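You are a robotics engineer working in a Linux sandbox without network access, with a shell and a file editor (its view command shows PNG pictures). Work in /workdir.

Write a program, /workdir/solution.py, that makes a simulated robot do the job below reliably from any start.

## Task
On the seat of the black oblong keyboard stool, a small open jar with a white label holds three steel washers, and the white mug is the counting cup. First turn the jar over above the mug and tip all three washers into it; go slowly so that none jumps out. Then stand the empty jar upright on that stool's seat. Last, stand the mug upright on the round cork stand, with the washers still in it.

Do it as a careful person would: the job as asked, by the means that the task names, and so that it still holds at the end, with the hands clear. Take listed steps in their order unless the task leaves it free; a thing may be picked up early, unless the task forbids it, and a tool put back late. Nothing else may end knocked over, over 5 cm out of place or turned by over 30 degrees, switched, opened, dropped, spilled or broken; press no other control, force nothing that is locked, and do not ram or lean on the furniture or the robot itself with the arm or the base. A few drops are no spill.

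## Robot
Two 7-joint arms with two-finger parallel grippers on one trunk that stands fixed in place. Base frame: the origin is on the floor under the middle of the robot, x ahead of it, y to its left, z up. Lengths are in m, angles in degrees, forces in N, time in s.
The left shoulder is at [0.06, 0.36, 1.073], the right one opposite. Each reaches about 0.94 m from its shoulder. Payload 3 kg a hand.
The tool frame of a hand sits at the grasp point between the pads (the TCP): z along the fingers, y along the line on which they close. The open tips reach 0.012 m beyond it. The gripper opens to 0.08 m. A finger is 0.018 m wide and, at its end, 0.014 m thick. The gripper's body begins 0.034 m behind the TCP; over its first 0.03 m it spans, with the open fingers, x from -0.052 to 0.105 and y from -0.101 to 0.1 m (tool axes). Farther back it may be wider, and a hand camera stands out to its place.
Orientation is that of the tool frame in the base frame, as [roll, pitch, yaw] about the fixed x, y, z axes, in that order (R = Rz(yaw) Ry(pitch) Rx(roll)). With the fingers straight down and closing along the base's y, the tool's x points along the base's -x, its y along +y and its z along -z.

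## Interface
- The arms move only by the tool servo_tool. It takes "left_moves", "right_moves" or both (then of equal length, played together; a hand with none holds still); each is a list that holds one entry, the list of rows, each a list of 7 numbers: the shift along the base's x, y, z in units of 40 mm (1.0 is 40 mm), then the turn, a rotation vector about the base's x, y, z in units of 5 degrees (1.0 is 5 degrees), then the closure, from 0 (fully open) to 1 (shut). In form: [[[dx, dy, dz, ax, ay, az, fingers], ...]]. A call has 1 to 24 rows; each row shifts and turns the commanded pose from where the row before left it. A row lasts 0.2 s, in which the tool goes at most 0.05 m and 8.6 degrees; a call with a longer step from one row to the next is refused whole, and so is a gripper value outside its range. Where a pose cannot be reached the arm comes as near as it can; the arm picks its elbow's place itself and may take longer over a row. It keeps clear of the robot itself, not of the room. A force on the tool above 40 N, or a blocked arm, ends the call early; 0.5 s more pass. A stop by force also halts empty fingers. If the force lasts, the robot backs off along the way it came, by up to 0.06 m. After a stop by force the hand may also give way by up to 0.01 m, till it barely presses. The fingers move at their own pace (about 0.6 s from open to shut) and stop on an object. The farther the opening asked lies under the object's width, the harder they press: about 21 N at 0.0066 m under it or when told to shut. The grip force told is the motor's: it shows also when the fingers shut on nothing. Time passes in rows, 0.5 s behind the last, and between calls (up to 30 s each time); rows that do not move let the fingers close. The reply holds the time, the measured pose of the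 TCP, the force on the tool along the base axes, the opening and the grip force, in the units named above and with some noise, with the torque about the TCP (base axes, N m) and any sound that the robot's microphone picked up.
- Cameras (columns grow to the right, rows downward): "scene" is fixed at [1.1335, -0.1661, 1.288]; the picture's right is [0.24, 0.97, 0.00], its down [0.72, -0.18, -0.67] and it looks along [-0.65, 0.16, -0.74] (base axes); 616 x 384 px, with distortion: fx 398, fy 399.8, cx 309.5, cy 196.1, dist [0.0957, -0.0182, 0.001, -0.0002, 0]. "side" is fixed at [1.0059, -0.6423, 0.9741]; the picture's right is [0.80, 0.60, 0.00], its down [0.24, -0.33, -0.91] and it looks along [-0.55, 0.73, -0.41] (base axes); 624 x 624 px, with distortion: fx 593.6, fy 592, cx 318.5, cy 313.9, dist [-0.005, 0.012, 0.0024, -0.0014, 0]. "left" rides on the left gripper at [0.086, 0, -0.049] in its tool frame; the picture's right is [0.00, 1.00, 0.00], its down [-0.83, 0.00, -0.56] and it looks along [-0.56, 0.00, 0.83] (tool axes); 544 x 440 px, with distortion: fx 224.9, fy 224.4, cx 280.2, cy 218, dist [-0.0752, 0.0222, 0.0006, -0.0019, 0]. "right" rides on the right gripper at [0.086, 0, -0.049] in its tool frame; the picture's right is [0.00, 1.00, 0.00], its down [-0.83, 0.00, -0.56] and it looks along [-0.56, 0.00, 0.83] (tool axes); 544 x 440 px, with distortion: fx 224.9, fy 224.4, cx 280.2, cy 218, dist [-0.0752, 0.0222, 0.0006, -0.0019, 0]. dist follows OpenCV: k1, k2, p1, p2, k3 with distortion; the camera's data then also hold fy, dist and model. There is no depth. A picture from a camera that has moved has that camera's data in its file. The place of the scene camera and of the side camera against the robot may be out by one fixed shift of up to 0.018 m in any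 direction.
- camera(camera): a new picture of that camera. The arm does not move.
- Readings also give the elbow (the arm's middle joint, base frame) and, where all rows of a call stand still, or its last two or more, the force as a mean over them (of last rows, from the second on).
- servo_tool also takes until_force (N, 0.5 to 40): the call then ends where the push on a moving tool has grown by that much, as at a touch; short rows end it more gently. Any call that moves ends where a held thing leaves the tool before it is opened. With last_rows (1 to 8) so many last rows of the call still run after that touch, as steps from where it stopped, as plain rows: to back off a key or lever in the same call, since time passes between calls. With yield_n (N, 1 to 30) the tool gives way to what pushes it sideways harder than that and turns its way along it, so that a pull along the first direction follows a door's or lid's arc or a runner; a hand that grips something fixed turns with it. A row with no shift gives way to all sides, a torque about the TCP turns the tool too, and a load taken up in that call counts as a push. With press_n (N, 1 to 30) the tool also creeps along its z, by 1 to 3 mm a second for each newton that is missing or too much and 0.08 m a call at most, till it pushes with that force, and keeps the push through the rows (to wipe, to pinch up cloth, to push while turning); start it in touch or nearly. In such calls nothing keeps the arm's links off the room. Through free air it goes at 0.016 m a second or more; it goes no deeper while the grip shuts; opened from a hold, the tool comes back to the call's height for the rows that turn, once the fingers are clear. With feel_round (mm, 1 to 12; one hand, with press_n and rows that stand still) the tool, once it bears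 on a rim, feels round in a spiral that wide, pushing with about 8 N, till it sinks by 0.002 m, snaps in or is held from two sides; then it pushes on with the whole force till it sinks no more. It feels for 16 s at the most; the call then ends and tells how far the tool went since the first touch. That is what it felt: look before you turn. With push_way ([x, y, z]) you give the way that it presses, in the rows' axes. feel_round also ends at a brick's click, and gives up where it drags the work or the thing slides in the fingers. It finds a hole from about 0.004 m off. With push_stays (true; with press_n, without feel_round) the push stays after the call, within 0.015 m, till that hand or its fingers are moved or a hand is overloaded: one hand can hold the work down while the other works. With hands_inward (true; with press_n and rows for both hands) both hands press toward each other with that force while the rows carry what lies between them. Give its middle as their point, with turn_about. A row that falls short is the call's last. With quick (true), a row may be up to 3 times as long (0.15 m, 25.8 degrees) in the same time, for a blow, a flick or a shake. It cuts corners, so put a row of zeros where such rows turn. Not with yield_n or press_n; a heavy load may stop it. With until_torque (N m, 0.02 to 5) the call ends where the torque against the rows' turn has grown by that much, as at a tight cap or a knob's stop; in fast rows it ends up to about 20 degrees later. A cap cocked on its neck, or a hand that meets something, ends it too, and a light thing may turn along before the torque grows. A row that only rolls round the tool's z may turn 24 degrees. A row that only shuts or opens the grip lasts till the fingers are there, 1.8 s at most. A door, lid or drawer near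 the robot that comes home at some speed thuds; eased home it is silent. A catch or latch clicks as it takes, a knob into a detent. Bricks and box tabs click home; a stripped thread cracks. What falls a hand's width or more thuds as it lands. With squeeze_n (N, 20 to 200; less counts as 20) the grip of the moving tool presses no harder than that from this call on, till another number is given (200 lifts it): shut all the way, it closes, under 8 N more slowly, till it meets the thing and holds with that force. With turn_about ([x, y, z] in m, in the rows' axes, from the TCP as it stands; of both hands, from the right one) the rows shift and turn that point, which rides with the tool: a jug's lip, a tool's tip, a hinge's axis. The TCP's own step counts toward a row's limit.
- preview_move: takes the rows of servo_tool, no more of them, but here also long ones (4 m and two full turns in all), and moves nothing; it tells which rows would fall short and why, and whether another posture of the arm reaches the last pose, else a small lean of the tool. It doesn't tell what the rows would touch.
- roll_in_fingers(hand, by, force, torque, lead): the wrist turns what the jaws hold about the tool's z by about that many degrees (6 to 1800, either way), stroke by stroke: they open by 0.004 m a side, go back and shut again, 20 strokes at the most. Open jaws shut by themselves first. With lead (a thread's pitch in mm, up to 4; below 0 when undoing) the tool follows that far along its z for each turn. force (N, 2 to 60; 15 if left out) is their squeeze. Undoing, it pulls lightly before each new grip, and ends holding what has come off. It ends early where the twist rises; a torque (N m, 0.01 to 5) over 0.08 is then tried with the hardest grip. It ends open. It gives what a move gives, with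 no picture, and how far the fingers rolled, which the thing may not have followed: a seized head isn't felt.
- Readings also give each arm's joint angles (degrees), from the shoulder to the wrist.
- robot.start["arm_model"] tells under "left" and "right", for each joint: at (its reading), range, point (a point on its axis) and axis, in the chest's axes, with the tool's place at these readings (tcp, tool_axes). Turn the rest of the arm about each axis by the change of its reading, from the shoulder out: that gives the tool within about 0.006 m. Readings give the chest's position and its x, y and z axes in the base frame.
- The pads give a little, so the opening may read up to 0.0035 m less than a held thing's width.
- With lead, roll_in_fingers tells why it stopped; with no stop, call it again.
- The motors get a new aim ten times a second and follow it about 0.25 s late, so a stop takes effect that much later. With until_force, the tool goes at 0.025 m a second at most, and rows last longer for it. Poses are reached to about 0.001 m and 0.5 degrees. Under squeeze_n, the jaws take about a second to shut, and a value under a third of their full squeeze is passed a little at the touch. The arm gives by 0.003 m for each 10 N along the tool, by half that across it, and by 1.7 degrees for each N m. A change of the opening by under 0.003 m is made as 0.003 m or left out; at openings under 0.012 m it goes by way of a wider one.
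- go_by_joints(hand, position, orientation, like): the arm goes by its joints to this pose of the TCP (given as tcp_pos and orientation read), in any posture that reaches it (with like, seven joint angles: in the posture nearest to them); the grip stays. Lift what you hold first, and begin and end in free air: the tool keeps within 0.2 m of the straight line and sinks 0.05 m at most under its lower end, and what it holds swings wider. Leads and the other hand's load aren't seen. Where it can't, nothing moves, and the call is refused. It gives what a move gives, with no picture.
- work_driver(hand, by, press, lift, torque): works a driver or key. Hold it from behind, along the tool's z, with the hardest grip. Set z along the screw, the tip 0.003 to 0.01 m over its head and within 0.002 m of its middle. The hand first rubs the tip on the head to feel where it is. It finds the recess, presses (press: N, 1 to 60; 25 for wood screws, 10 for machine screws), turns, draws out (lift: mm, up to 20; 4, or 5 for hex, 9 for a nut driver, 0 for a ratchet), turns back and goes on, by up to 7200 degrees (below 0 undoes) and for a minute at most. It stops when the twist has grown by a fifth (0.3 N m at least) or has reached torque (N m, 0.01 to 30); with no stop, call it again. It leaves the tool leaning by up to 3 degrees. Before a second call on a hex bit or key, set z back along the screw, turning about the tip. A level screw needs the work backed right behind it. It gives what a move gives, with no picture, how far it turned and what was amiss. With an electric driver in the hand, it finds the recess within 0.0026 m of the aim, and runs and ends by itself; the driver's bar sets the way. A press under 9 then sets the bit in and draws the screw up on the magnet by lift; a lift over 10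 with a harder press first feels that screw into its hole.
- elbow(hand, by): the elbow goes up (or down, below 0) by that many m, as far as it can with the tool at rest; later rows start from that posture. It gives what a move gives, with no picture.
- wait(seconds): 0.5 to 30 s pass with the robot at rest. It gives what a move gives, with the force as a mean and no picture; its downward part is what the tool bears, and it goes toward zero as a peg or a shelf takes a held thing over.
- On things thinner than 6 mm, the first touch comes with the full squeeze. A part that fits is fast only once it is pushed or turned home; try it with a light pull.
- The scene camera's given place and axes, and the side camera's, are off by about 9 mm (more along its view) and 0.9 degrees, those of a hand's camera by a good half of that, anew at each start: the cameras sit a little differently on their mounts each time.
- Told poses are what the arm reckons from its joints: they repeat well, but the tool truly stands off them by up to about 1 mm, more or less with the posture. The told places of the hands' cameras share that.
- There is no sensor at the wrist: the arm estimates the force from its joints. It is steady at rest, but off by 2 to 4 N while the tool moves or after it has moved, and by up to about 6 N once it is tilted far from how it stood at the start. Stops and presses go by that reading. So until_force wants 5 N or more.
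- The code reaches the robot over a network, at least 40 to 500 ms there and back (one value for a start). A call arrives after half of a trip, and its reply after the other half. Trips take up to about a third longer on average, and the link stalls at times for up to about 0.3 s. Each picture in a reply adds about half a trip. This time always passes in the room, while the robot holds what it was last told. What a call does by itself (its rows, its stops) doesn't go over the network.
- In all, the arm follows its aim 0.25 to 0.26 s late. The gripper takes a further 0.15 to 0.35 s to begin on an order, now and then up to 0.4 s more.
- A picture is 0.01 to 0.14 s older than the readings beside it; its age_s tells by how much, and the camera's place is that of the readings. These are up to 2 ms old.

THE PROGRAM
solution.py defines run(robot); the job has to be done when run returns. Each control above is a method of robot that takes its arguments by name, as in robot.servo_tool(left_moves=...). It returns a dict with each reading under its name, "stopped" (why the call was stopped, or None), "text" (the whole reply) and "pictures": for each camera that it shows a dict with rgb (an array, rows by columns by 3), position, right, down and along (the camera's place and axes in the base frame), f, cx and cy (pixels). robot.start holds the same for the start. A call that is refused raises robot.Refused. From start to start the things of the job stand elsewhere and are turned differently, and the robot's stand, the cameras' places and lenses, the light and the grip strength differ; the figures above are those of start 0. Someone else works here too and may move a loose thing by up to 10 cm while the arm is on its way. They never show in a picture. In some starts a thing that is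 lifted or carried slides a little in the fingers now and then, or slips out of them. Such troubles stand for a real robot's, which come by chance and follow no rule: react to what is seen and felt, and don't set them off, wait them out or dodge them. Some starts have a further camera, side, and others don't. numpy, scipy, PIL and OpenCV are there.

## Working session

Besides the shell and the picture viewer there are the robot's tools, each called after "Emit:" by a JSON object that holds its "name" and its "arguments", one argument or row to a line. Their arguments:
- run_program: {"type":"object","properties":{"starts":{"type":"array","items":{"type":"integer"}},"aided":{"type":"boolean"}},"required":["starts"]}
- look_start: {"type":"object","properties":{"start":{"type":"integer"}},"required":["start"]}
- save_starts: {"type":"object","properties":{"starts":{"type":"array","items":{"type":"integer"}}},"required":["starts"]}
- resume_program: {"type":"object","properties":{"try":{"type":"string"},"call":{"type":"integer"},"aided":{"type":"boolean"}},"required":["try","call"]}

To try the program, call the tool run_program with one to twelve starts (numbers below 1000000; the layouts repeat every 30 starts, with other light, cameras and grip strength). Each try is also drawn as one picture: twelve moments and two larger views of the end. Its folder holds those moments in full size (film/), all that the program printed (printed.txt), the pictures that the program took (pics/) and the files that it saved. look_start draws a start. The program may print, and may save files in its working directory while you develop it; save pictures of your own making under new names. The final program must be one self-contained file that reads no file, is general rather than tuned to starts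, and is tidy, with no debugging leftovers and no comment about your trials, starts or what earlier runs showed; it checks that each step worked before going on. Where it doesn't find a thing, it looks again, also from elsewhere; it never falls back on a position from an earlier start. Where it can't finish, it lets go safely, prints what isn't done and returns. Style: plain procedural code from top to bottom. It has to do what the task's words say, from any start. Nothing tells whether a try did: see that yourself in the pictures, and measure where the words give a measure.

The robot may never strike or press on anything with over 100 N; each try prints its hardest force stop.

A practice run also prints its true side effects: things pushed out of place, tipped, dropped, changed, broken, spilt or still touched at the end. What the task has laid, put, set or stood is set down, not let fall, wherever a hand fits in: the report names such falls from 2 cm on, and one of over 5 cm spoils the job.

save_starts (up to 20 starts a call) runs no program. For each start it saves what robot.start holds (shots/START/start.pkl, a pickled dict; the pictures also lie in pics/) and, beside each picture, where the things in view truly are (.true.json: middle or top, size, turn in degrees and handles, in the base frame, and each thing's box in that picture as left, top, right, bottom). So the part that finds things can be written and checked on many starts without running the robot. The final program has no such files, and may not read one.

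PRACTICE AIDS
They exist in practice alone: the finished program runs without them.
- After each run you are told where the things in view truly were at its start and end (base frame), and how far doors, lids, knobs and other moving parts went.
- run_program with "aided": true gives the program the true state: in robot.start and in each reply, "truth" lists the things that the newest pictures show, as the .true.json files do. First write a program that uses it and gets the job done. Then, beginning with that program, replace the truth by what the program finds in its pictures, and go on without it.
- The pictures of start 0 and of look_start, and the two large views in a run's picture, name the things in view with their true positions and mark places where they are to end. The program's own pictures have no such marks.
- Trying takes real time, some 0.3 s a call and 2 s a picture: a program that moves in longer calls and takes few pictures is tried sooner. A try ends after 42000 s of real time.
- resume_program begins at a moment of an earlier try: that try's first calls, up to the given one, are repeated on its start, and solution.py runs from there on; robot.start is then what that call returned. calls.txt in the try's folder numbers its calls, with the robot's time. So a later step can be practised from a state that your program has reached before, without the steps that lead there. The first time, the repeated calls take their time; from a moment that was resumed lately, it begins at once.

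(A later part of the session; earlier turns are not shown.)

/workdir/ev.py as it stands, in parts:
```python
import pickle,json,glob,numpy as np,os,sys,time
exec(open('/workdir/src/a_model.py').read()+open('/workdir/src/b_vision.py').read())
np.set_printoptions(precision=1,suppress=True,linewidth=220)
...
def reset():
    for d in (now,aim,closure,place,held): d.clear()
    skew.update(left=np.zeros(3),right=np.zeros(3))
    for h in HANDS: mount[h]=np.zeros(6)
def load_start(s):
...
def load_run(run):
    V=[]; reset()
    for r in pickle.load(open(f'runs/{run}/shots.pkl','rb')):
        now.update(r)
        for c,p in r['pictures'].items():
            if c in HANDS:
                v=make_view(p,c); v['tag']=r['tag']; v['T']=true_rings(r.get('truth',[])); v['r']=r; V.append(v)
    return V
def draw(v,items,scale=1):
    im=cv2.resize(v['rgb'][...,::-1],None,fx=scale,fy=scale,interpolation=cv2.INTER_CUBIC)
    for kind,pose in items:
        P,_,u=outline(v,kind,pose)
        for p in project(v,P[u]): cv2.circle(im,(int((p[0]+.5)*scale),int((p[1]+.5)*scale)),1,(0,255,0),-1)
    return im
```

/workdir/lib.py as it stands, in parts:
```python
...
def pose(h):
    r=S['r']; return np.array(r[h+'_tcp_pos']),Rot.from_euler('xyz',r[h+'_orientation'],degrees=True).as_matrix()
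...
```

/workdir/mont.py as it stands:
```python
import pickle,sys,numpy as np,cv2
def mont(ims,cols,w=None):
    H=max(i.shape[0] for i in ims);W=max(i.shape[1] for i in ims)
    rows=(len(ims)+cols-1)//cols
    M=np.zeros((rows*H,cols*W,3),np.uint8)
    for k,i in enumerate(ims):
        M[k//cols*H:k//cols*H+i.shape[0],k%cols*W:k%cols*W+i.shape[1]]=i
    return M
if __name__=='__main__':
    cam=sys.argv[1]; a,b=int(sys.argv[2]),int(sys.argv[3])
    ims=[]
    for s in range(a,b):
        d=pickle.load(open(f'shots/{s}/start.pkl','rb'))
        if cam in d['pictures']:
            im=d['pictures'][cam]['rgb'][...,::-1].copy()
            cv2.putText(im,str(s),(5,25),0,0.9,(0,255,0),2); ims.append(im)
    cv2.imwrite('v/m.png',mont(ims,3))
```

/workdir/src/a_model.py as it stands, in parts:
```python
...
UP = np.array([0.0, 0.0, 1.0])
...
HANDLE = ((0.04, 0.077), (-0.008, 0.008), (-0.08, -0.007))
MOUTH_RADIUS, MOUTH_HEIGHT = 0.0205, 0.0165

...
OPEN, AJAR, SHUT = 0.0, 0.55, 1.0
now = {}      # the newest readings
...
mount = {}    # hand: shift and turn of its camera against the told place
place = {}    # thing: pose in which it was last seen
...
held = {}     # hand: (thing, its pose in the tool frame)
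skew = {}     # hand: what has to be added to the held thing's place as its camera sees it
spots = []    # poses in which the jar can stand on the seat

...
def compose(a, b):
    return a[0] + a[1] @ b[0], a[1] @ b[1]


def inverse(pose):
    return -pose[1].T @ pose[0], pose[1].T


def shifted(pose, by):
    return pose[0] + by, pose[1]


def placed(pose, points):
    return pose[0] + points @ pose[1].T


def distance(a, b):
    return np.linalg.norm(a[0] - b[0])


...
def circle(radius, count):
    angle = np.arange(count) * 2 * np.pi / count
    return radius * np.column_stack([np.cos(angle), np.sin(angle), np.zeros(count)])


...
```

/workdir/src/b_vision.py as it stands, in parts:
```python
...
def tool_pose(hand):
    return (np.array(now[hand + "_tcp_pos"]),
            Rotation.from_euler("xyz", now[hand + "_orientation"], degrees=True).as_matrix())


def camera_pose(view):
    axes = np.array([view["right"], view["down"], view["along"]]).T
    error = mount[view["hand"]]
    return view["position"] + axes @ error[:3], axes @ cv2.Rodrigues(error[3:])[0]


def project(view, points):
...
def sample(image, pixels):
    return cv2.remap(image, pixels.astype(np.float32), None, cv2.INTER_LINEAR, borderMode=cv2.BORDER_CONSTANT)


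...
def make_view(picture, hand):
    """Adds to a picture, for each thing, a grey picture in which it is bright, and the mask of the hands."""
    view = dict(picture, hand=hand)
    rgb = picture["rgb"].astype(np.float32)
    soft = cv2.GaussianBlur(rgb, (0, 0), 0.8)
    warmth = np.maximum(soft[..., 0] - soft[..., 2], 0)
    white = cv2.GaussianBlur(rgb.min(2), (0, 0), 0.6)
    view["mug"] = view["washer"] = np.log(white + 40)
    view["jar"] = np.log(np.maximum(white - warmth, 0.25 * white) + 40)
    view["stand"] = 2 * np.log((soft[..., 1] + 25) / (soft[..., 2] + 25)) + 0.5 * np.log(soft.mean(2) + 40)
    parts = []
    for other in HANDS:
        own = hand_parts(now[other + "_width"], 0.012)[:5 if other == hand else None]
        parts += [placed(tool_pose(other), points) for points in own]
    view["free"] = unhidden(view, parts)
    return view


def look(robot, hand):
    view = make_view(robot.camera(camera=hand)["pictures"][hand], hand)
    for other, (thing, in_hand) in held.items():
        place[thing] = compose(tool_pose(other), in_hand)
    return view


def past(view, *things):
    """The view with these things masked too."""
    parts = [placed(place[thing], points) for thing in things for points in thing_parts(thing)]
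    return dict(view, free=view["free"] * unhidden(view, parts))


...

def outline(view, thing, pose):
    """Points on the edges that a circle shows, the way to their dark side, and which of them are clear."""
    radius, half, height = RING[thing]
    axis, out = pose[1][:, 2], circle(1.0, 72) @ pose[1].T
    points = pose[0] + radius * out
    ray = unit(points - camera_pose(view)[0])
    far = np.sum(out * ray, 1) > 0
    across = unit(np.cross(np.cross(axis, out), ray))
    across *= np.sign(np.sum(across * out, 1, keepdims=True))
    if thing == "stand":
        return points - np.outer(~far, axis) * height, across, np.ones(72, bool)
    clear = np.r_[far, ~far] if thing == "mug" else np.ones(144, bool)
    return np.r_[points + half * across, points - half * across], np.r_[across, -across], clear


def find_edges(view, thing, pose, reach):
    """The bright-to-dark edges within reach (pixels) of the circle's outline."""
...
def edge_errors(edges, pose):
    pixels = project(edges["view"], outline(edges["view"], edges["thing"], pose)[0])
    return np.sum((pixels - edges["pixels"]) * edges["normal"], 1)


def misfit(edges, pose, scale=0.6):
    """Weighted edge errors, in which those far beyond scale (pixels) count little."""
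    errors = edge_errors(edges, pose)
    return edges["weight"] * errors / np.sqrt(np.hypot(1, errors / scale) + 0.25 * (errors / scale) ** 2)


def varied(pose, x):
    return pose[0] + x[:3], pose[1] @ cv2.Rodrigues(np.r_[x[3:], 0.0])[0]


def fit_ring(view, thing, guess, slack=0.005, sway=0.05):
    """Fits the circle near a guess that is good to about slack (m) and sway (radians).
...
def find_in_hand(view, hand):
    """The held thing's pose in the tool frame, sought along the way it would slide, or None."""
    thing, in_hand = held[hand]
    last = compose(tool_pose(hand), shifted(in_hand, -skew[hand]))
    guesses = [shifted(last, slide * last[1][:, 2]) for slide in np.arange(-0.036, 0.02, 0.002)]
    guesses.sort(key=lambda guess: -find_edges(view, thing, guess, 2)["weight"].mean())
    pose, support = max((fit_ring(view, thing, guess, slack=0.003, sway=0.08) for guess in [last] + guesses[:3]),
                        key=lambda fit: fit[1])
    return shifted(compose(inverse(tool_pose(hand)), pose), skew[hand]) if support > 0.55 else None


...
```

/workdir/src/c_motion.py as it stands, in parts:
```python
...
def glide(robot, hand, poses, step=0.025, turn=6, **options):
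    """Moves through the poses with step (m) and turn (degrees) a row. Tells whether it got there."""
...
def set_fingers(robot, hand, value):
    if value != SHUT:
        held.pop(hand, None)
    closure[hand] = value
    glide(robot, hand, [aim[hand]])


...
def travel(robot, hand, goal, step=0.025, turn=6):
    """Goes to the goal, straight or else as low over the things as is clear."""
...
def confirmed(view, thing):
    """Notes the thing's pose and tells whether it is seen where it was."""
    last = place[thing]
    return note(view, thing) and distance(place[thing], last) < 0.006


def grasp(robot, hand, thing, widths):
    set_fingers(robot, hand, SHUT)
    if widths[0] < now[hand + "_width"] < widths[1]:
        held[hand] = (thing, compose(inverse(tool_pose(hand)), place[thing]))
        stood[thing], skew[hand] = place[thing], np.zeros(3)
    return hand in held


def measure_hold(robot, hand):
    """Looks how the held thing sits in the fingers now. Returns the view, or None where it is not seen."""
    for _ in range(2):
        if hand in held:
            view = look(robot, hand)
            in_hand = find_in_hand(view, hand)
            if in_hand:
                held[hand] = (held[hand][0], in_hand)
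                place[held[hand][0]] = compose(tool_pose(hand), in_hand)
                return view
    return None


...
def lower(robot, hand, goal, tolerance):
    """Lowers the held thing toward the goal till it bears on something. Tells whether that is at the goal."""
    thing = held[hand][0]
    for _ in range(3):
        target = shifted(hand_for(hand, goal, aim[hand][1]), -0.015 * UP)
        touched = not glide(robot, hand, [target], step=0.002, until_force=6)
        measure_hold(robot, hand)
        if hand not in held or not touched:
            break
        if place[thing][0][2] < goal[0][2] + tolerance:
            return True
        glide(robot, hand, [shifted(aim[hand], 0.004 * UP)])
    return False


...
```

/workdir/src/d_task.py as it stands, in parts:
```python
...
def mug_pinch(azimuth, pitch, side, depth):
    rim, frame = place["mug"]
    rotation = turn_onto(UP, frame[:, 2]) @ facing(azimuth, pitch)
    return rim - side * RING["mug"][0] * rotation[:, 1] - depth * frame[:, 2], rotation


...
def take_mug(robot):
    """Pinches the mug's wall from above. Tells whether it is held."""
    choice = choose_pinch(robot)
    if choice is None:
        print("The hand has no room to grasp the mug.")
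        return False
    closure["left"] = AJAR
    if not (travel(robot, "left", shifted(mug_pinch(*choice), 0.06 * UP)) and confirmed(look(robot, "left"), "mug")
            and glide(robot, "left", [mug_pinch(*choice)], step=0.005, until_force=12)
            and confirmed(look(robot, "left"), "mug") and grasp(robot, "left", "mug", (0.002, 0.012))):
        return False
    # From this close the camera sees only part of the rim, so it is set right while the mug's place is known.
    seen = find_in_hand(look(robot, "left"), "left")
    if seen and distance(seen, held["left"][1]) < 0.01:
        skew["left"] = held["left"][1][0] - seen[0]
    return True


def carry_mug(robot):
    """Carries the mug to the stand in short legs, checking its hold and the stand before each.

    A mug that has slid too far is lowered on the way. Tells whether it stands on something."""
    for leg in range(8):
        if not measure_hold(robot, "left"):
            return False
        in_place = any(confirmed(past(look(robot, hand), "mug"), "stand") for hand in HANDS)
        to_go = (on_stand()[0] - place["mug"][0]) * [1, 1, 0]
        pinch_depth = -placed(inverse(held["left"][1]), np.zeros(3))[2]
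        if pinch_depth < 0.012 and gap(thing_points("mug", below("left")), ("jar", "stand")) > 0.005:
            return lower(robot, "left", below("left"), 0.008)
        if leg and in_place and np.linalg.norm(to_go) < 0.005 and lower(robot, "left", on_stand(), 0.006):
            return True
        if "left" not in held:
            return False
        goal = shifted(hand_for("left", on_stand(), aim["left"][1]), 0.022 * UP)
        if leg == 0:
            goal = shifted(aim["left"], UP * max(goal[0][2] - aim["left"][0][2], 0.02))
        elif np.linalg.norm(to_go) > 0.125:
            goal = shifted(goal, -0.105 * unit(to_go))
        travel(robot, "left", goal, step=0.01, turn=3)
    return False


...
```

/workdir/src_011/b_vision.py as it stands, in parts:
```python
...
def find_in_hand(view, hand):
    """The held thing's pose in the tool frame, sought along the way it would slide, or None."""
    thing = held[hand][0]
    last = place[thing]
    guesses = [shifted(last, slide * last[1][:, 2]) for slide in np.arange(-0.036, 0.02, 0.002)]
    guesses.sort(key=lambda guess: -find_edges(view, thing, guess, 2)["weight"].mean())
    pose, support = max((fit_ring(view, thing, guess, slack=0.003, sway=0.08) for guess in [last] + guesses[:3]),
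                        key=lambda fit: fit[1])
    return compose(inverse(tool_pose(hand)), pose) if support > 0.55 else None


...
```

View /workdir/v/m.png

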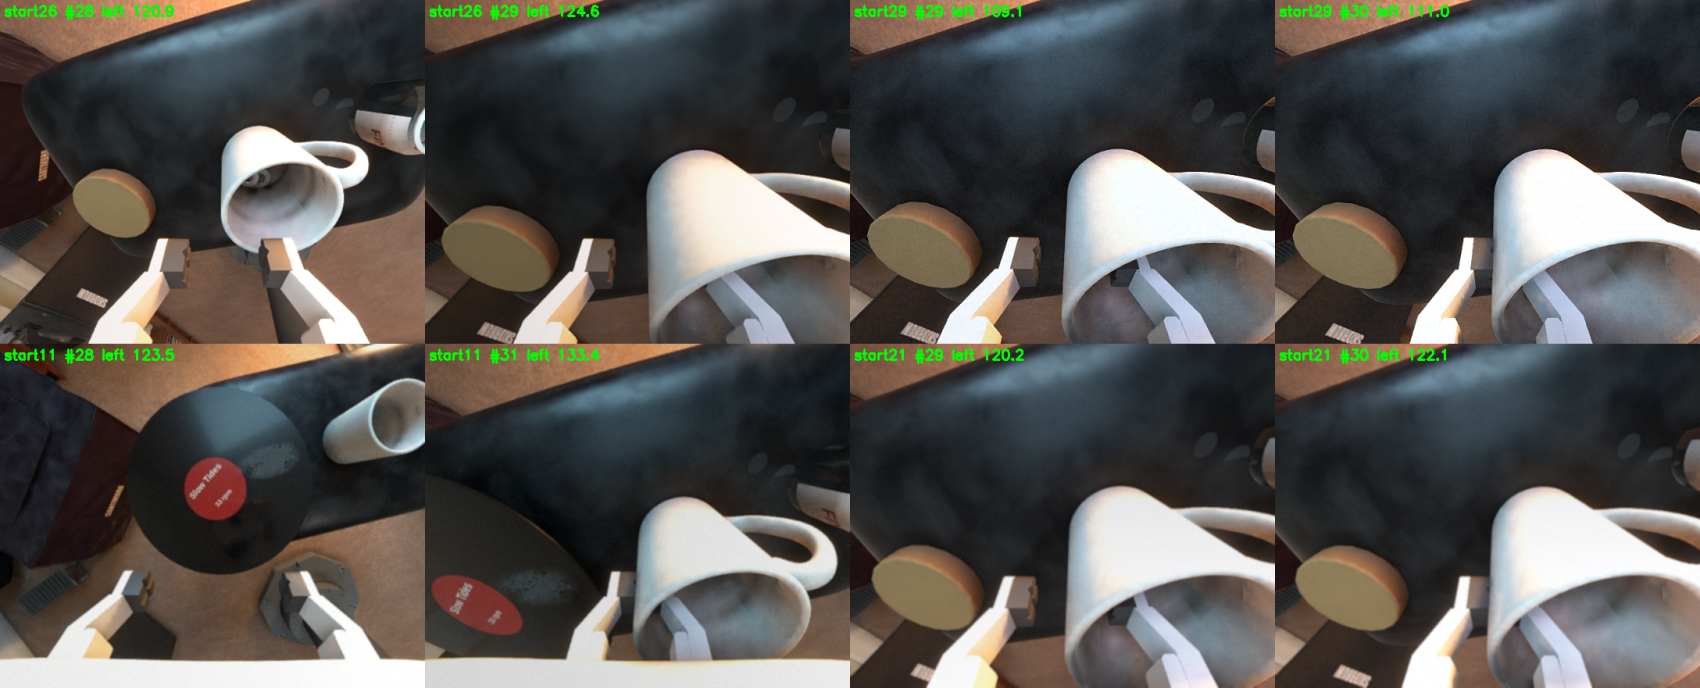

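```bash
cd /workdir && cat > t12.py <<'E'
from ev import *
# wall radius against height, from pre-grasp and pinch views, pose from the inspect view
R={}
for run in ['012_start%d'%s for s in (21,22,23,24,25,26,27,28,29,30,11)]:
    V=load_run(run); L=open(f'runs/{run}/log.txt').read().split('\n'); k=0
    for l in L:
        if 'choose_pinch' in l: k=1
        if ' picture ' in l and k in(1,2):
            v=V[int(l.split()[2])]; k+=1; mount.update(v['r']['mount']); pose=v['r']['place']['mug']
            eye=placed(inverse(pose),camera_pose(v)[0]); d=np.hypot(*eye[:2]); a=np.arctan2(eye[1],eye[0])
            for h in (0.01,0.02,0.03,0.045,0.06,0.07,0.08,0.085,0.09):
              for s in (1,-1):
                t=a+s*np.arccos(0.04/d); o=np.array([np.cos(t),np.sin(t),0]); rs=np.arange(0.034,0.045,0.0001)
                px=project(v,placed(pose,rs[:,None]*o-h*UP))[None]
                if sample(v['free'],px).min()<0.99: continue
                p=np.exp(sample(v['mug'],px)[0]); f=p[:-6]-p[6:]
                if f.max()>15: R.setdefault((k,h,s),[]).append(rs[3+f.argmax()]*1000)
        if k==3: break
for key in sorted(R): print(key,len(R[key]),np.median(R[key]).round(1),np.std(R[key]).round(1))
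for run,n in (('012_start11',28),('012_start21',27),('012_start26',27),('012_start29',27),('011_start5',26),('011_start13',26),('011_start17',26)):
    v=load_run(run)[n]; mount.update(v['r']['mount']); pose=v['r']['place']['stand']
    print(run,np.median(sample(v['rgb'].astype(np.float32),project(v,placed(pose,circle(0.035,30)))[None])[0],0))
E
python3 t12.py
```

```text
(2, 0.01, -1) 11 39.8 0.3
(2, 0.01, 1) 11 40.1 0.5
(2, 0.02, -1) 11 40.2 2.0
(2, 0.02, 1) 11 39.7 0.4
(2, 0.03, -1) 11 42.1 1.4
(2, 0.03, 1) 11 39.1 0.4
(2, 0.045, -1) 11 40.9 0.9
(2, 0.045, 1) 11 38.7 0.4
(2, 0.06, -1) 11 41.0 0.6
(2, 0.06, 1) 11 38.1 0.6
(2, 0.07, -1) 11 41.3 0.6
(2, 0.07, 1) 11 37.3 0.5
(2, 0.08, -1) 11 41.8 0.7
(2, 0.08, 1) 11 37.3 0.5
(2, 0.085, -1) 11 41.8 0.8
(2, 0.085, 1) 11 37.1 0.6
(2, 0.09, -1) 11 41.9 0.8
(2, 0.09, 1) 11 37.1 0.6
(3, 0.01, -1) 11 40.0 0.6
(3, 0.01, 1) 11 39.7 0.3
(3, 0.02, -1) 11 39.5 0.2
(3, 0.02, 1) 11 39.7 0.3
(3, 0.03, -1) 11 39.2 0.2
(3, 0.03, 1) 11 39.6 0.3
(3, 0.045, -1) 11 38.9 2.4
(3, 0.045, 1) 11 39.4 0.3
(3, 0.06, -1) 11 38.6 0.8
(3, 0.06, 1) 11 39.3 0.4
(3, 0.07, -1) 11 38.3 0.3
(3, 0.07, 1) 11 39.0 0.3
(3, 0.08, -1) 11 38.1 0.3
(3, 0.08, 1) 11 39.0 0.3
(3, 0.085, -1) 11 38.0 0.3
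(3, 0.085, 1) 11 38.9 0.3
(3, 0.09, -1) 11 37.8 0.3
(3, 0.09, 1) 11 38.8 0.4
012_start11 [136.8  44.1  40.4]
012_start21 [164.9 144.  103.9]
012_start26 [151.5 132.5  93.2]
012_start29 [170.4 153.  113.8]
011_start5 [104.7  91.   63.3]
011_start13 [120.2 107.3  76.5]
011_start17 [103.4  88.6  61.2]
```

```bash
cd /workdir && cat > t13.py <<'E'
from ev import *
import re
from multiprocessing import Pool
def one(run):
    V=load_run(run); L=open(f'runs/{run}/log.txt').read().split('\n'); out=[]; cal=False; seen=set()
    for l in L:
        if ' mount ' in l: cal=True
        if ' picture ' in l: n=int(l.split()[2])
        m=re.search(r'find view:(\w+) mug|find_in_hand view:left',l)
        if cal and m and n not in seen:
            seen.add(n); v=V[n]; now.update(v['r']); mount.update(v['r']['mount']); place.update(v['r']['place'])
            if 'mug' not in v['T']: continue
            if 'left' in v['r']['held']: place['mug']=compose(tool_pose('left'),v['r']['held']['left'][1])
            if 'right' in v['r']['held']: place['jar']=compose(tool_pose('right'),v['r']['held']['right'][1]); v=past(v,'jar')
            if np.linalg.norm(place['mug'][0]-v['T']['mug'])>0.02: continue
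            p,s=fit_ring(v,'mug',place['mug'],slack=0.003)
            e=(p[0]-0.0475*p[1][:,2]-(v['T']['mug']-0.0475*UP))*1000
            eye=placed(inverse(p),camera_pose(v)[0])
            kind='hand' if 'in_hand' in l else 'close' if eye[2]<0.07 else 'pre' if eye[2]<0.15 else 'top' if np.hypot(*eye[:2])<0.04 else 'far'
            out.append((kind,s,e,run,n))
    return out
if __name__=='__main__':
    runs=[r[5:] for a in sys.argv[1:] for r in sorted(glob.glob(f'runs/{a}_*'))]
    O=sum(Pool(8).map(one,runs),[])
    for k in('top','far','pre','close','hand'):
        o=[x for x in O if x[0]==k]; s=np.array([x[1] for x in o]); e=np.array([x[2] for x in o])
        print(k,len(o),'support',np.round(np.percentile(s,[0,5,50]),2).tolist(),'mean',e.mean(0),'sd',e.std(0),'max',np.abs(e).max(0),[(x[3],x[4]) for x in sorted(o,key=lambda x:x[1])[:2]])
E
nproc; python3 t13.py 011 012
python3 - <<'E'
def sub(f,a,b,n=1):
    s=open(f).read(); assert s.count(a)==n,(f,a,s.count(a)); open(f,'w').write(s.replace(a,b))
A,B,C,D='src/a_model.py','src/b_vision.py','src/c_motion.py','src/d_task.py'
sub(B,'''def outline(view, thing, pose):
    """Points on the edges that a circle shows, the way to their dark side, and which of them are clear."""
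''','''def wall_outline(view, pose):
    """Like outline, for the two lines in which the mug's wall ends."""
    eye = placed(inverse(pose), camera_pose(view)[0])
    off_axis = np.hypot(eye[0], eye[1])
    depth = np.tile(np.linspace(0.008, 0.085, 16), 2)[:, None]
    angle = np.arctan2(eye[1], eye[0]) + np.repeat([1, -1], 16) * np.arccos(0.04 / max(off_axis, 0.04))
    out = np.column_stack([np.cos(angle), np.sin(angle), np.zeros(32)])
    return placed(pose, (0.04 - MUG_TAPER * depth) * out - depth * UP), out @ pose[1].T, np.full(32, off_axis > 0.06)


def outline(view, thing, pose):
    """Points on the edges that a thing shows, the way to their dark side, and which of them are clear."""
''')
sub(B,'''    clear = np.r_[far, ~far] if thing == "mug" else np.ones(144, bool)
    return np.r_[points + half * across, points - half * across], np.r_[across, -across], clear
''','''    points, across = np.r_[points + half * across, points - half * across], np.r_[across, -across]
    if thing == "jar":
        return points, across, np.ones(144, bool)
    wall, outward, clear = wall_outline(view, pose)
    return np.r_[points, wall], np.r_[across, outward], np.r_[far, ~far, clear]
''')
sub(A,'''MOUTH_RADIUS,''','''MUG_TAPER = 0.018
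MOUTH_RADIUS,''')
sub(B,'''    view["stand"] = 2 * np.log((soft[..., 1] + 25) / (soft[..., 2] + 25)) + 0.5 * np.log(soft.mean(2) + 40)
''','''    red, green, blue = np.moveaxis(np.log(soft + 25), 2, 0)
    view["stand"] = 2 * (green - blue) - 2 * np.maximum(red - green - 0.4, 0) + 0.5 * np.log(soft.mean(2) + 40)
''')
sub(C,'''    if value != SHUT:
        held.pop(hand, None)
''','''    if hand in held:
        thing, in_hand = held.pop(hand)
        place[thing] = compose(tool_pose(hand), in_hand)
''')
E
python3 t13.py 011 012
```

```text
2
top 115 support [0.96, 0.97, 0.99] mean [-0.7  0.8  0.2] sd [1.3 1.2 0.9] max [3.6 3.1 2.5] [('011_start16', 40), ('012_start21', 25)]
far 110 support [0.94, 0.96, 0.98] mean [-0.6  0.9  0.7] sd [1.  1.1 1. ] max [2.3 3.8 3.2] [('012_start21', 11), ('011_start17', 18)]
pre 31 support [0.93, 0.93, 0.95] mean [-0.3 -0.1  0. ] sd [1.  0.8 0.5] max [2.5 1.4 1.3] [('012_start27', 28), ('012_start26', 53)]
close 31 support [0.26, 0.3, 0.62] mean [-0.2  0.2 -0. ] sd [1.2 0.7 0.6] max [2.1 1.5 1.5] [('012_start26', 64), ('012_start26', 59)]
hand 128 support [0.37, 0.4, 0.85] mean [-0.9  0.2 -1. ] sd [1.3 1.1 1.3] max [5.5 2.8 4.7] [('012_start29', 30), ('012_start29', 31)]
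top 115 support [0.96, 0.97, 0.99] mean [-0.7  0.8  0.2] sd [1.3 1.2 0.9] max [3.6 3.1 2.5] [('011_start16', 40), ('012_start21', 25)]
far 110 support [0.94, 0.96, 0.98] mean [-0.2  0.9  0.6] sd [1.  1.1 1. ] max [1.9 3.6 3. ] [('012_start30', 42), ('011_start19', 11)]
pre 31 support [0.92, 0.93, 0.96] mean [-0.3  0.2  0.1] sd [1.  0.8 0.5] max [2.7 1.7 1.3] [('012_start29', 28), ('012_start26', 63)]
close 31 support [0.86, 0.88, 0.95] mean [-0.5  0.4  0.1] sd [1.  0.7 0.5] max [2.4 1.6 1.6] [('011_start17', 27), ('011_start5', 27)]
hand 128 support [0.73, 0.77, 0.94] mean [-0.6  0.4 -0.8] sd [1.3 1.  1.3] max [5.4 2.4 4.6] [('011_start16', 37), ('011_start16', 36)]
```

```bash
cd /workdir && cat > t14.py <<'E'
from ev import *
from mont import mont
ims=[]
for run,ns in (('011_start16',(27,29,36)),('011_start17',(27,29,35))):
    V=load_run(run)
    for n in ns:
        v=V[n]; now.update(v['r']); mount.update(v['r']['mount']); place.update(v['r']['place'])
        if 'left' in v['r']['held']: place['mug']=compose(tool_pose('left'),v['r']['held']['left'][1])
        p,s=fit_ring(v,'mug',place['mug'],slack=0.003)
        print(run,n,s,(p[0]-0.0475*p[1][:,2]-(v['T']['mug']-0.0475*UP))*1000,compose(inverse(tool_pose('left')),p)[0]*1000, v['f'])
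        v['rgb']=(v['rgb']*(0.6+0.4*v['free'][...,None])).astype(np.uint8)
        ims.append(draw(v,[('mug',p)],1))
cv2.imwrite('v/m.png',mont(ims,3))
E
python3 t14.py
```

```text
011_start16 27 0.896455078125 [-0.8  1.1  0. ] [  3.5  38.3 -22.2] 224.9
011_start16 29 0.938992645780919 [0.2 1.6 0.3] [  4.8  36.6 -21.8] 224.9
011_start16 36 0.7391491844540551 [-3.5 -1.2 -2.9] [  2.4  39.4 -19.9] 224.9
011_start17 27 0.8580880416067023 [-0.6  0.6  0.2] [  4.9  37.5 -22.5] 224.9
011_start17 29 0.8771911128874748 [-0.7  1.2  0.2] [  5.4  36.8 -22. ] 224.9
011_start17 35 0.776880391438802 [-3.8 -2.2 -3.3] [  3.2  39.7 -19.6] 224.9
```

View /workdir/v/m.png

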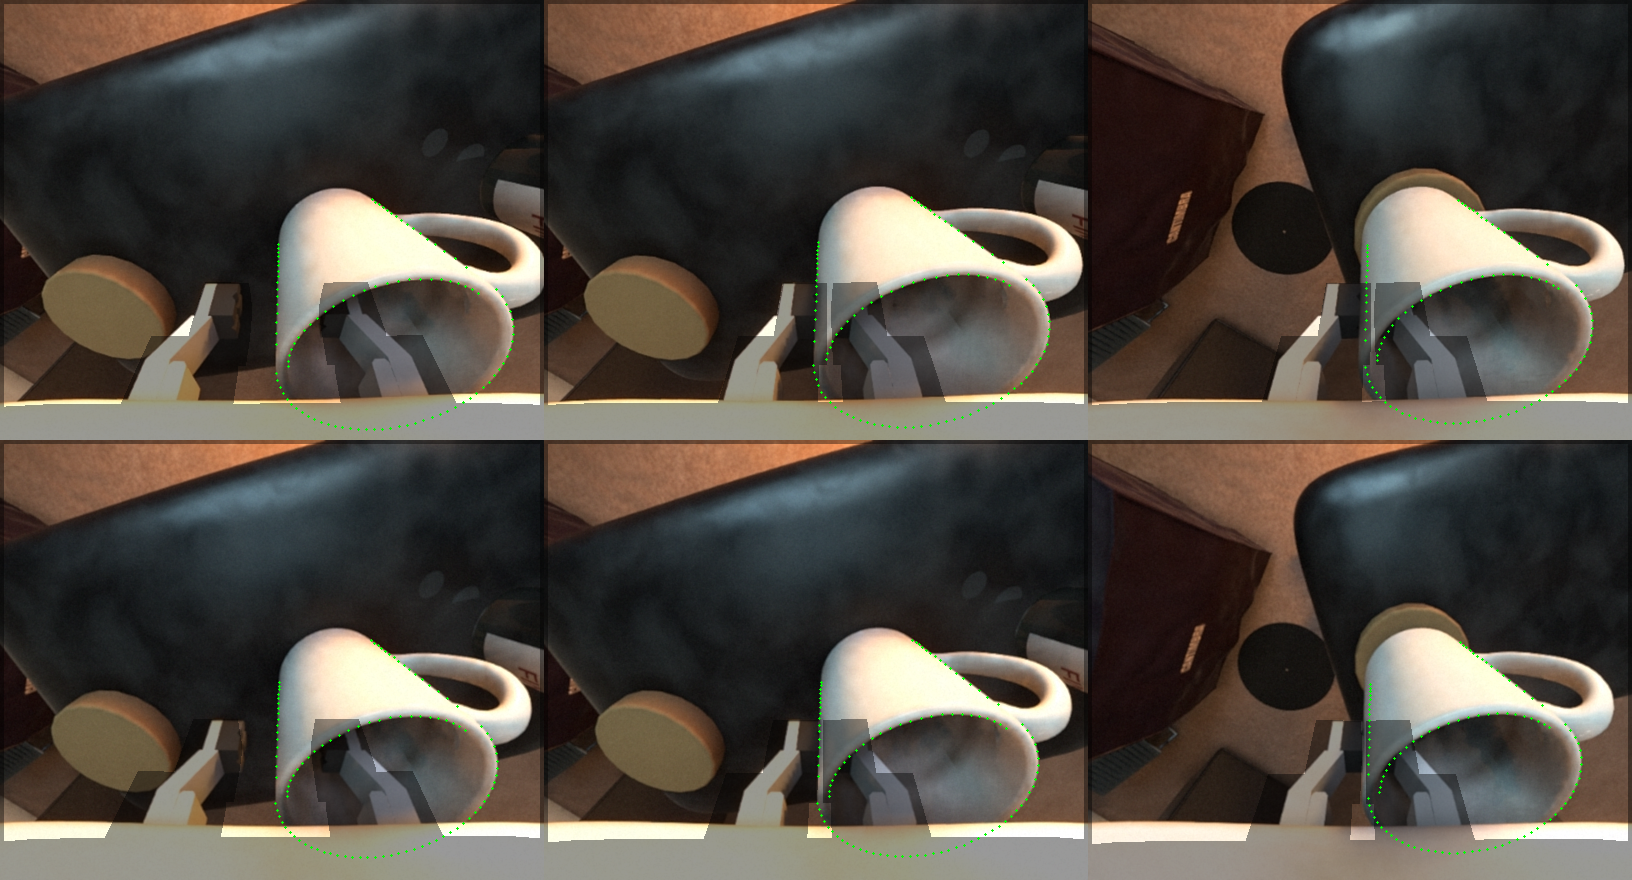

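```bash
cd /workdir && python3 - <<'E'
def sub(f,a,b,n=1):
    s=open(f).read(); assert s.count(a)==n,(f,a,s.count(a)); open(f,'w').write(s.replace(a,b))
A,B,C,D='src/a_model.py','src/b_vision.py','src/c_motion.py','src/d_task.py'
sub(A,'''skew = {}     # hand: what has to be added to the held thing's place as its camera sees it
''','')
sub(B,'''    thing, in_hand = held[hand]
    last = compose(tool_pose(hand), shifted(in_hand, -skew[hand]))
    guesses''','''    thing = held[hand][0]
    last = place[thing]
    guesses''')
sub(B,"return shifted(compose(inverse(tool_pose(hand)), pose), skew[hand]) if support > 0.55 else None","return compose(inverse(tool_pose(hand)), pose) if support > 0.55 else None")
sub(C,"stood[thing], skew[hand] = place[thing], np.zeros(3)","stood[thing] = place[thing]")
s=open(D).read(); i=s.index('''    if not (travel(robot, "left", shifted(mug_pinch'''); j=s.index('def carry_mug')
open(D,'w').write(s[:i]+'''    return (travel(robot, "left", shifted(mug_pinch(*choice), 0.06 * UP)) and confirmed(look(robot, "left"), "mug")
            and glide(robot, "left", [mug_pinch(*choice)], step=0.005, until_force=12)
            and confirmed(look(robot, "left"), "mug") and grasp(robot, "left", "mug", (0.002, 0.012)))


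'''+s[j:])
sub('ev.py',"\n    skew.update(left=np.zeros(3),right=np.zeros(3))","")
E
cat t9.py; python3 events.py 012 29 | cut -c1-150
```

```text
from ev import *
from mont import mont
ims=[]
for run in sys.argv[1:]:
    V=load_run(run)
    for v in V[8:]:
        r=v['r']; now.update(r); mount.update(r['mount']); held.clear(); held.update(r['held']); place.update(r['place'])
        h=v['hand']
        if h not in held: continue
        k=held[h][0]; place[k]=compose(tool_pose(h),held[h][1])
        ih=find_in_hand(v,h)
        if ih:
            p=compose(tool_pose(h),ih); s=fit_ring(v,k,p)[1]
            bad=[fit_ring(v,k,shifted(p,d*p[1][:,2]),slack=.003,sway=.08) for d in(-.02,-.012,-.007,.007,.012)]
            print(run[4:],v['tag'],k,'%.2f'%s,(p[0]-v['T'][k])*1000,ih[0]*1000,np.degrees(ih[1][:,2]),'false',['%.2f'%b[1] for b in bad if distance(b[0],p)>.003])
            if k=='jar': ims.append(draw(v,[(k,p)],2)[380:820,280:820])
        else: print(run[4:],v['tag'],k,None)
cv2.imwrite('v/m.png',mont(ims[:12],4))
012_start29 bc [1.06, 0.06, 0.1] ws [0.67, 0.2] mug [-0.9 -0.5 -0.8] jar [-1.  -0.6 -2.1] stand [-1.9  0.4 -1.2]
      58.7 TEXT servo_tool 43 heard: thud
      111.0 find_in_hand view:left left -> None
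      111.0 find_in_hand view:left left -> None
      111.0 find_in_hand view:left left -> None
      111.0 carry_mug -> False
      118.3 lower_to_touch left -> None
      144.3 find_in_hand view:left left -> None
      144.3 find_in_hand view:left left -> None
```

```bash
cd /workdir && cat > t15.py <<'E'
from ev import *
from mont import mont
ims=[]
for run in [r[5:] for a in sys.argv[1:] for r in sorted(glob.glob(f'runs/{a}_*'))]:
    try: V=load_run(run)
    except Exception as e: print(run,e); continue
    first=None; o=[]
    for v in V:
        r=v['r']; now.update(r)
        if v['hand']!='left' or not 0.002<r['left_width']<0.012 or 'mug' not in v['T']: first=None if v['hand']=='left' else first; continue
        if 'mount' in r: mount.update(r['mount'])
        t=placed(inverse(tool_pose('left')),v['T']['mug'])
        pitch=np.degrees(np.arcsin(-tool_pose('left')[1][2,2]))
        if first is None:
            ax=tool_pose('left')[1].T@UP; first=(np.array([0,0.0379*np.sign(t[1]),0])+0.023*ax,tool_pose('left')[1].T)
        held['left']=('mug',first); place['mug']=compose(tool_pose('left'),first)
        ih=find_in_hand(v,'left')
        if ih is None: o.append(f"{v['tag']}:None"); ims.append(draw(v,[('mug',place['mug'])])); continue
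        p=compose(tool_pose('left'),ih); e=(p[0]-0.0475*p[1][:,2]-(v['T']['mug']-0.0475*UP))*1000
        o.append(f"d{-placed(inverse(ih),np.zeros(3))[2]*1000:.0f}/e{np.linalg.norm(e):.0f}/s{fit_ring(v,'mug',p)[1]:.2f}")
        if np.linalg.norm(e)>4 or -placed(inverse(ih),np.zeros(3))[2]<0.015: ims.append(draw(v,[('mug',p)]))
    print(run,*o)
if ims: cv2.imwrite('v/m.png',mont([cv2.resize(i,(408,330)) for i in ims[:12]],4))
E
python3 t15.py 007 008 011 012
```

```text
007_start0
007_start1
007_start2
007_start3 [Errno 2] No such file or directory: 'runs/007_start3/shots.pkl'
007_start4
007_start6
008_start0 M2:None d10/e3/s0.97 d10/e3/s0.97 d10/e3/s0.96
008_start3 d15/e4/s0.93 d-0/e5/s0.92 d16/e5/s0.93 d16/e5/s0.92 d16/e4/s0.95 d16/e5/s0.95
008_start5 M2:None d1/e11/s0.88 M4:None d1/e12/s0.88
008_start7 d13/e2/s0.96 d14/e3/s0.96 d-1/e3/s0.96 d-5/e4/s0.98
008_start8 d18/e8/s0.94 d18/e7/s0.92 d18/e8/s0.93 d18/e7/s0.94
008_start9
011_start10 d26/e3/s0.64 d26/e4/s0.95 d26/e4/s0.93 d27/e5/s0.65 d26/e3/s0.62 d27/e3/s0.62 d27/e3/s0.66 d27/e4/s0.64 d28/e4/s0.64
011_start12 d24/e1/s0.96 d24/e1/s0.96 d24/e2/s0.93 d24/e2/s0.94 d24/e1/s0.94 d23/e1/s0.92 d23/e1/s0.92 d23/e1/s0.93 d23/e1/s0.91
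011_start13 d22/e2/s0.96 d22/e2/s0.96 d22/e2/s0.95 d23/e2/s0.95 d23/e3/s0.96 d22/e3/s0.96 d23/e3/s0.96 d23/e3/s0.96 d22/e2/s0.96
011_start14 d24/e1/s0.98 d24/e1/s0.96 d23/e2/s0.94 d24/e2/s0.94 d23/e2/s0.94 d23/e2/s0.94 d23/e3/s0.94 d23/e3/s0.93 d23/e3/s0.93
011_start15 d23/e1/s0.95 d23/e1/s0.95 d23/e1/s0.91 d23/e2/s0.91 d24/e2/s0.94 d24/e1/s0.95 d23/e2/s0.91 d24/e1/s0.93 d24/e2/s0.94
011_start16 d23/e2/s0.94 d23/e2/s0.94 d23/e1/s0.91 d23/e1/s0.91 d23/e2/s0.94 d23/e2/s0.89 d23/e1/s0.91 d23/e2/s0.91 d23/e1/s0.89 d23/e2/s0.91 d23/e2/s0.91 d23/e2/s0.93
011_start17 d23/e1/s0.87 d23/e1/s0.87 d23/e1/s0.90 d23/e0/s0.90 d23/e2/s0.88 d23/e2/s0.89 d23/e1/s0.86 d23/e1/s0.87 d23/e2/s0.88
011_start18 d23/e1/s0.94 d23/e1/s0.95 d22/e1/s0.92 d22/e1/s0.93 d23/e1/s0.92 d23/e1/s0.92 d22/e2/s0.93 d22/e2/s0.93 d22/e2/s0.93
011_start19 d23/e2/s0.98 d23/e2/s0.98 d23/e2/s0.97 d23/e2/s0.97 d23/e2/s0.98 d23/e2/s0.97 d23/e2/s0.97 d23/e2/s0.97 d23/e2/s0.95
011_start3 d22/e1/s0.92 d22/e1/s0.92 d23/e1/s0.90 d23/e1/s0.90 d23/e3/s0.93 d22/e3/s0.93 d22/e3/s0.94
011_start5 d24/e2/s0.90 d24/e2/s0.91 d24/e2/s0.88 d24/e2/s0.87 d24/e2/s0.88 d24/e1/s0.85 d24/e1/s0.86 d24/e2/s0.84 d24/e2/s0.84
011_start9 d23/e0/s0.93 d23/e0/s0.94 d23/e1/s0.94 d23/e1/s0.94 d22/e2/s0.92 d22/e1/s0.94 d22/e2/s0.95 d23/e2/s0.94 d22/e1/s0.95
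012_start11 d24/e1/s0.94 d24/e1/s0.94 d24/e1/s0.93 d24/e1/s0.89 d24/e1/s0.89 d24/e1/s0.93 d24/e1/s0.92 d24/e2/s0.90 d24/e1/s0.91 d24/e1/s0.91 d24/e1/s0.89 d24/e1/s0.91 d24/e1/s0.91 d24/e1/s0.90 d24/e1/s0.90 d24/e1/s0.90 d24/e1/s0.90
012_start20
012_start21 d22/e1/s0.94 d22/e1/s0.94 d22/e1/s0.94 d22/e1/s0.91 d22/e1/s0.92 d22/e2/s0.94 d22/e2/s0.92 d22/e2/s0.94 d22/e3/s0.94 d22/e2/s0.94
012_start22 d24/e3/s0.97 d24/e3/s0.97 d24/e2/s0.97 d24/e3/s0.96 d24/e2/s0.96 d24/e3/s0.97 d24/e3/s0.95 d24/e3/s0.94 d24/e3/s0.94 d24/e3/s0.95
012_start23 d23/e1/s0.95 d23/e1/s0.92 d23/e1/s0.95 d23/e0/s0.93 d23/e1/s0.92 d21/e2/s0.90 d21/e2/s0.92 d21/e2/s0.88 d21/e2/s0.89 d21/e2/s0.89
012_start24 d23/e2/s0.96 d23/e2/s0.96 d23/e2/s0.96 d23/e2/s0.95 d23/e2/s0.94 d23/e3/s0.93 d23/e2/s0.96 d23/e3/s0.98 d23/e3/s0.98 d23/e2/s0.97
012_start25 d22/e1/s0.92 d22/e1/s0.94 d22/e1/s0.92 d22/e1/s0.92 d22/e1/s0.92 d22/e2/s0.92 d22/e2/s0.90 d22/e3/s0.87 d22/e2/s0.89 d22/e3/s0.89
012_start26
012_start27 d24/e2/s0.97 d24/e2/s0.97 d24/e2/s0.97 d24/e2/s0.93 d24/e2/s0.93 d24/e2/s0.95 d24/e2/s0.95 d24/e2/s0.94 d24/e2/s0.95 d24/e2/s0.95
012_start28 d22/e2/s0.91 d22/e2/s0.92 d22/e2/s0.93 d22/e2/s0.94 d22/e2/s0.94 d22/e1/s0.92 d22/e1/s0.94 d22/e2/s0.87 d22/e2/s0.88 d22/e1/s0.92
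012_start29 d23/e2/s0.94 d23/e2/s0.94 d23/e2/s0.94 d24/e2/s0.94 d24/e2/s0.94 d24/e3/s0.94 d24/e2/s0.92 d24/e2/s0.92 d24/e3/s0.92 d24/e3/s0.93 d24/e3/s0.94 d24/e3/s0.94 d24/e3/s0.94 d24/e3/s0.94
012_start30 d24/e2/s0.95 d24/e2/s0.95 d24/e2/s0.95 d24/e2/s0.94 d24/e2/s0.94 d24/e3/s0.93 d23/e2/s0.92 d23/e3/s0.92 d23/e3/s0.91 d23/e3/s0.93
```

```bash
cd /workdir && cat > t14.py <<'E'
from ev import *
from mont import mont
ims=[]
V=load_run('011_start10'); ns=[i for i,v in enumerate(V) if v['hand']=='left' and 'left' in v['r']['held']]
for n in [ns[0]-1,ns[0],ns[4]]:
        v=V[n]; now.update(v['r']); mount.update(v['r']['mount']); place.update(v['r']['place'])
        if n==ns[0]-1: ih=compose(inverse(tool_pose('left')),place['mug'])
        place['mug']=compose(tool_pose('left'),ih)
        p,s=fit_ring(v,'mug',place['mug'],slack=0.003,sway=.08)
        print(n,s,(p[0]-0.0475*p[1][:,2]-(v['T']['mug']-0.0475*UP))*1000,compose(inverse(tool_pose('left')),p)[0]*1000, ih[0]*1000,v['f'],mount['left']*1000)
        v['rgb']=(v['rgb']*(0.6+0.4*v['free'][...,None])).astype(np.uint8)
        ims.append(draw(v,[('mug',p)],1))
cv2.imwrite('v/m.png',mont(ims,3))
E
python3 t14.py
```

```text
37 0.9454545454545454 [ 0.8 -1.2  1.1] [  6.   39.3 -22. ] [  5.8  39.2 -21.4] 224.9 [-2.2  0.5  5.6 -7.9 11.6 -0.4]
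38 0.977180904812283 [ 1.2 -1.2  0.9] [  7.7  37.2 -21.2] [  5.8  39.2 -21.4] 224.9 [-2.2  0.5  5.6 -7.9 11.6 -0.4]
42 0.8606112106986668 [ 1.5 -1.6 -0.7] [  7.2  37.2 -20.2] [  5.8  39.2 -21.4] 224.9 [-2.2  0.5  5.6 -7.9 11.6 -0.4]
```

View /workdir/v/m.png

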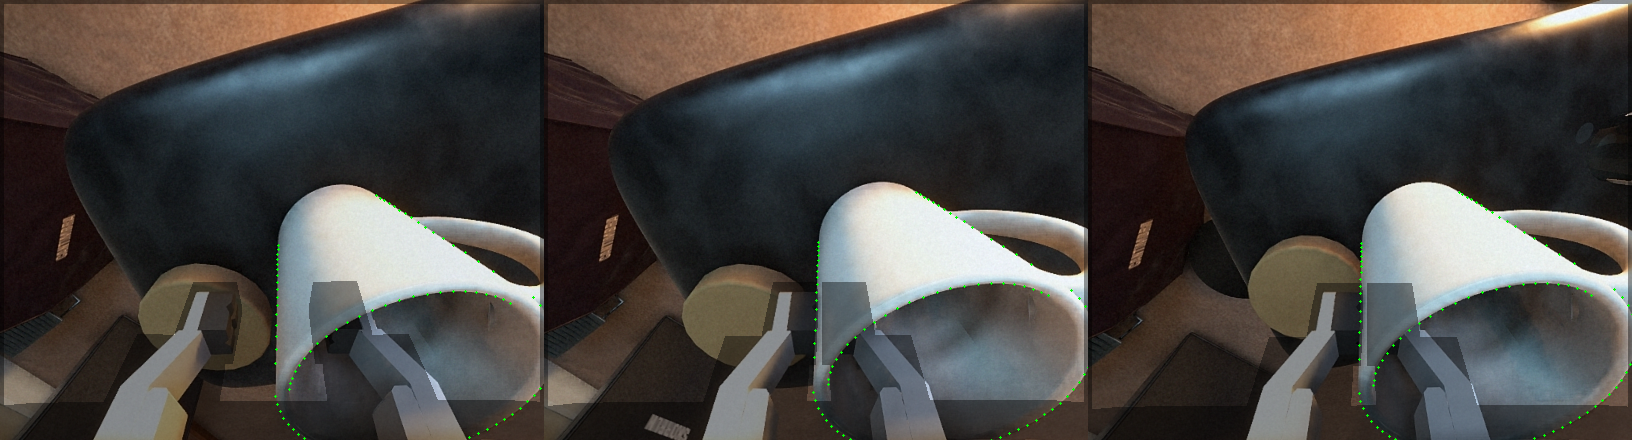

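```bash
cd /workdir && cat > t16.py <<'E'
# capture range of in-hand and standing fits under perturbed guesses
from ev import *
import re
def fit2(view, thing, guess, slack=0.005, sway=0.05, stages=(4,2.5,1.5), k=0):
    sigma, x = np.array([slack] * 3 + [sway] * 2), np.zeros(5)
    millimetre = 0.001 * view["f"] / np.linalg.norm(guess[0] - camera_pose(view)[0])
    for reach in np.array(stages) * max(1, 0.7 * millimetre):
        edges = find_edges(view, thing, varied(guess, x), reach)
        x = least_squares(lambda y: np.r_[misfit(edges, varied(guess, y),max(0.6,k*reach)), y / sigma], x, x_scale=sigma, max_nfev=8).x
    pose = varied(guess, x)
    fits = np.abs(edge_errors(edges, pose)) < max(0.9, 0.45 * millimetre)
    least = 70 if thing == "jar" else 35
    return pose, np.sum(fits * np.minimum(edges["weight"] / 0.6, 1)) / max(edges["clear"].sum(), least)
rng=np.random.default_rng(0); R={}
for run in [r[5:] for a in ('011','012') for r in sorted(glob.glob(f'runs/{a}_*'))]:
    V=load_run(run)
    for h,t in (('left','mug'),('right','jar')):
        ns=[i for i,v in enumerate(V) if v['hand']==h and h in v['r']['held']]
        if not ns: continue
        for n in (ns[0],ns[-1]):
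            v=V[n]; now.update(v['r']); mount.update(v['r']['mount']); held.clear(); held.update(v['r']['held'])
            if t=='mug':
                held[h]=(t,V[ns[0]]['r']['held'][h][1])
            place[t]=compose(tool_pose(h),held[h][1]); ih=find_in_hand(v,h)
            if not ih: continue
            ref=compose(tool_pose(h),ih)
            for _ in range(3):
                g=varied(ref,rng.normal(size=5)*[.0015,.0015,.0015,.05,.05])
                for name,kw in (('old',{}),('k.25',dict(k=.25)),('7k.25',dict(k=.25,stages=(7,4,1.5))),('7,4k.25',dict(k=.25,stages=(7,4,2.5,1.5)))):
                    p,s=fit2(v,t,g,slack=.003,sway=.08,**kw); R.setdefault((t,name),[]).append((distance(p,ref)*1000,s))
for k,o in R.items():
    o=np.array(o); print(k,len(o),'err pct',np.percentile(o[:,0],[50,90,97,100]),'support',np.percentile(o[:,1],[0,3,10,50]).round(2).tolist())
E
python3 t16.py
```

```text
('mug', 'old') 132 err pct [0.1 2.3 3.  5.1] support [0.07, 0.31, 0.43, 0.92]
('mug', 'k.25') 132 err pct [0.1 2.4 3.1 3.8] support [0.18, 0.38, 0.53, 0.92]
('mug', '7k.25') 132 err pct [0.  0.3 0.8 2.7] support [0.25, 0.85, 0.88, 0.94]
('mug', '7,4k.25') 132 err pct [0.  0.1 0.5 2.2] support [0.28, 0.86, 0.88, 0.94]
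('jar', 'old') 144 err pct [0.2 1.6 3.3 4.9] support [0.2, 0.57, 0.64, 0.83]
('jar', 'k.25') 144 err pct [0.1 0.8 2.2 4.2] support [0.34, 0.6, 0.68, 0.83]
('jar', '7k.25') 144 err pct [0.1 0.4 1.8 4. ] support [0.6, 0.66, 0.71, 0.79]
('jar', '7,4k.25') 144 err pct [0.1 0.5 1.6 4. ] support [0.6, 0.68, 0.75, 0.83]
```

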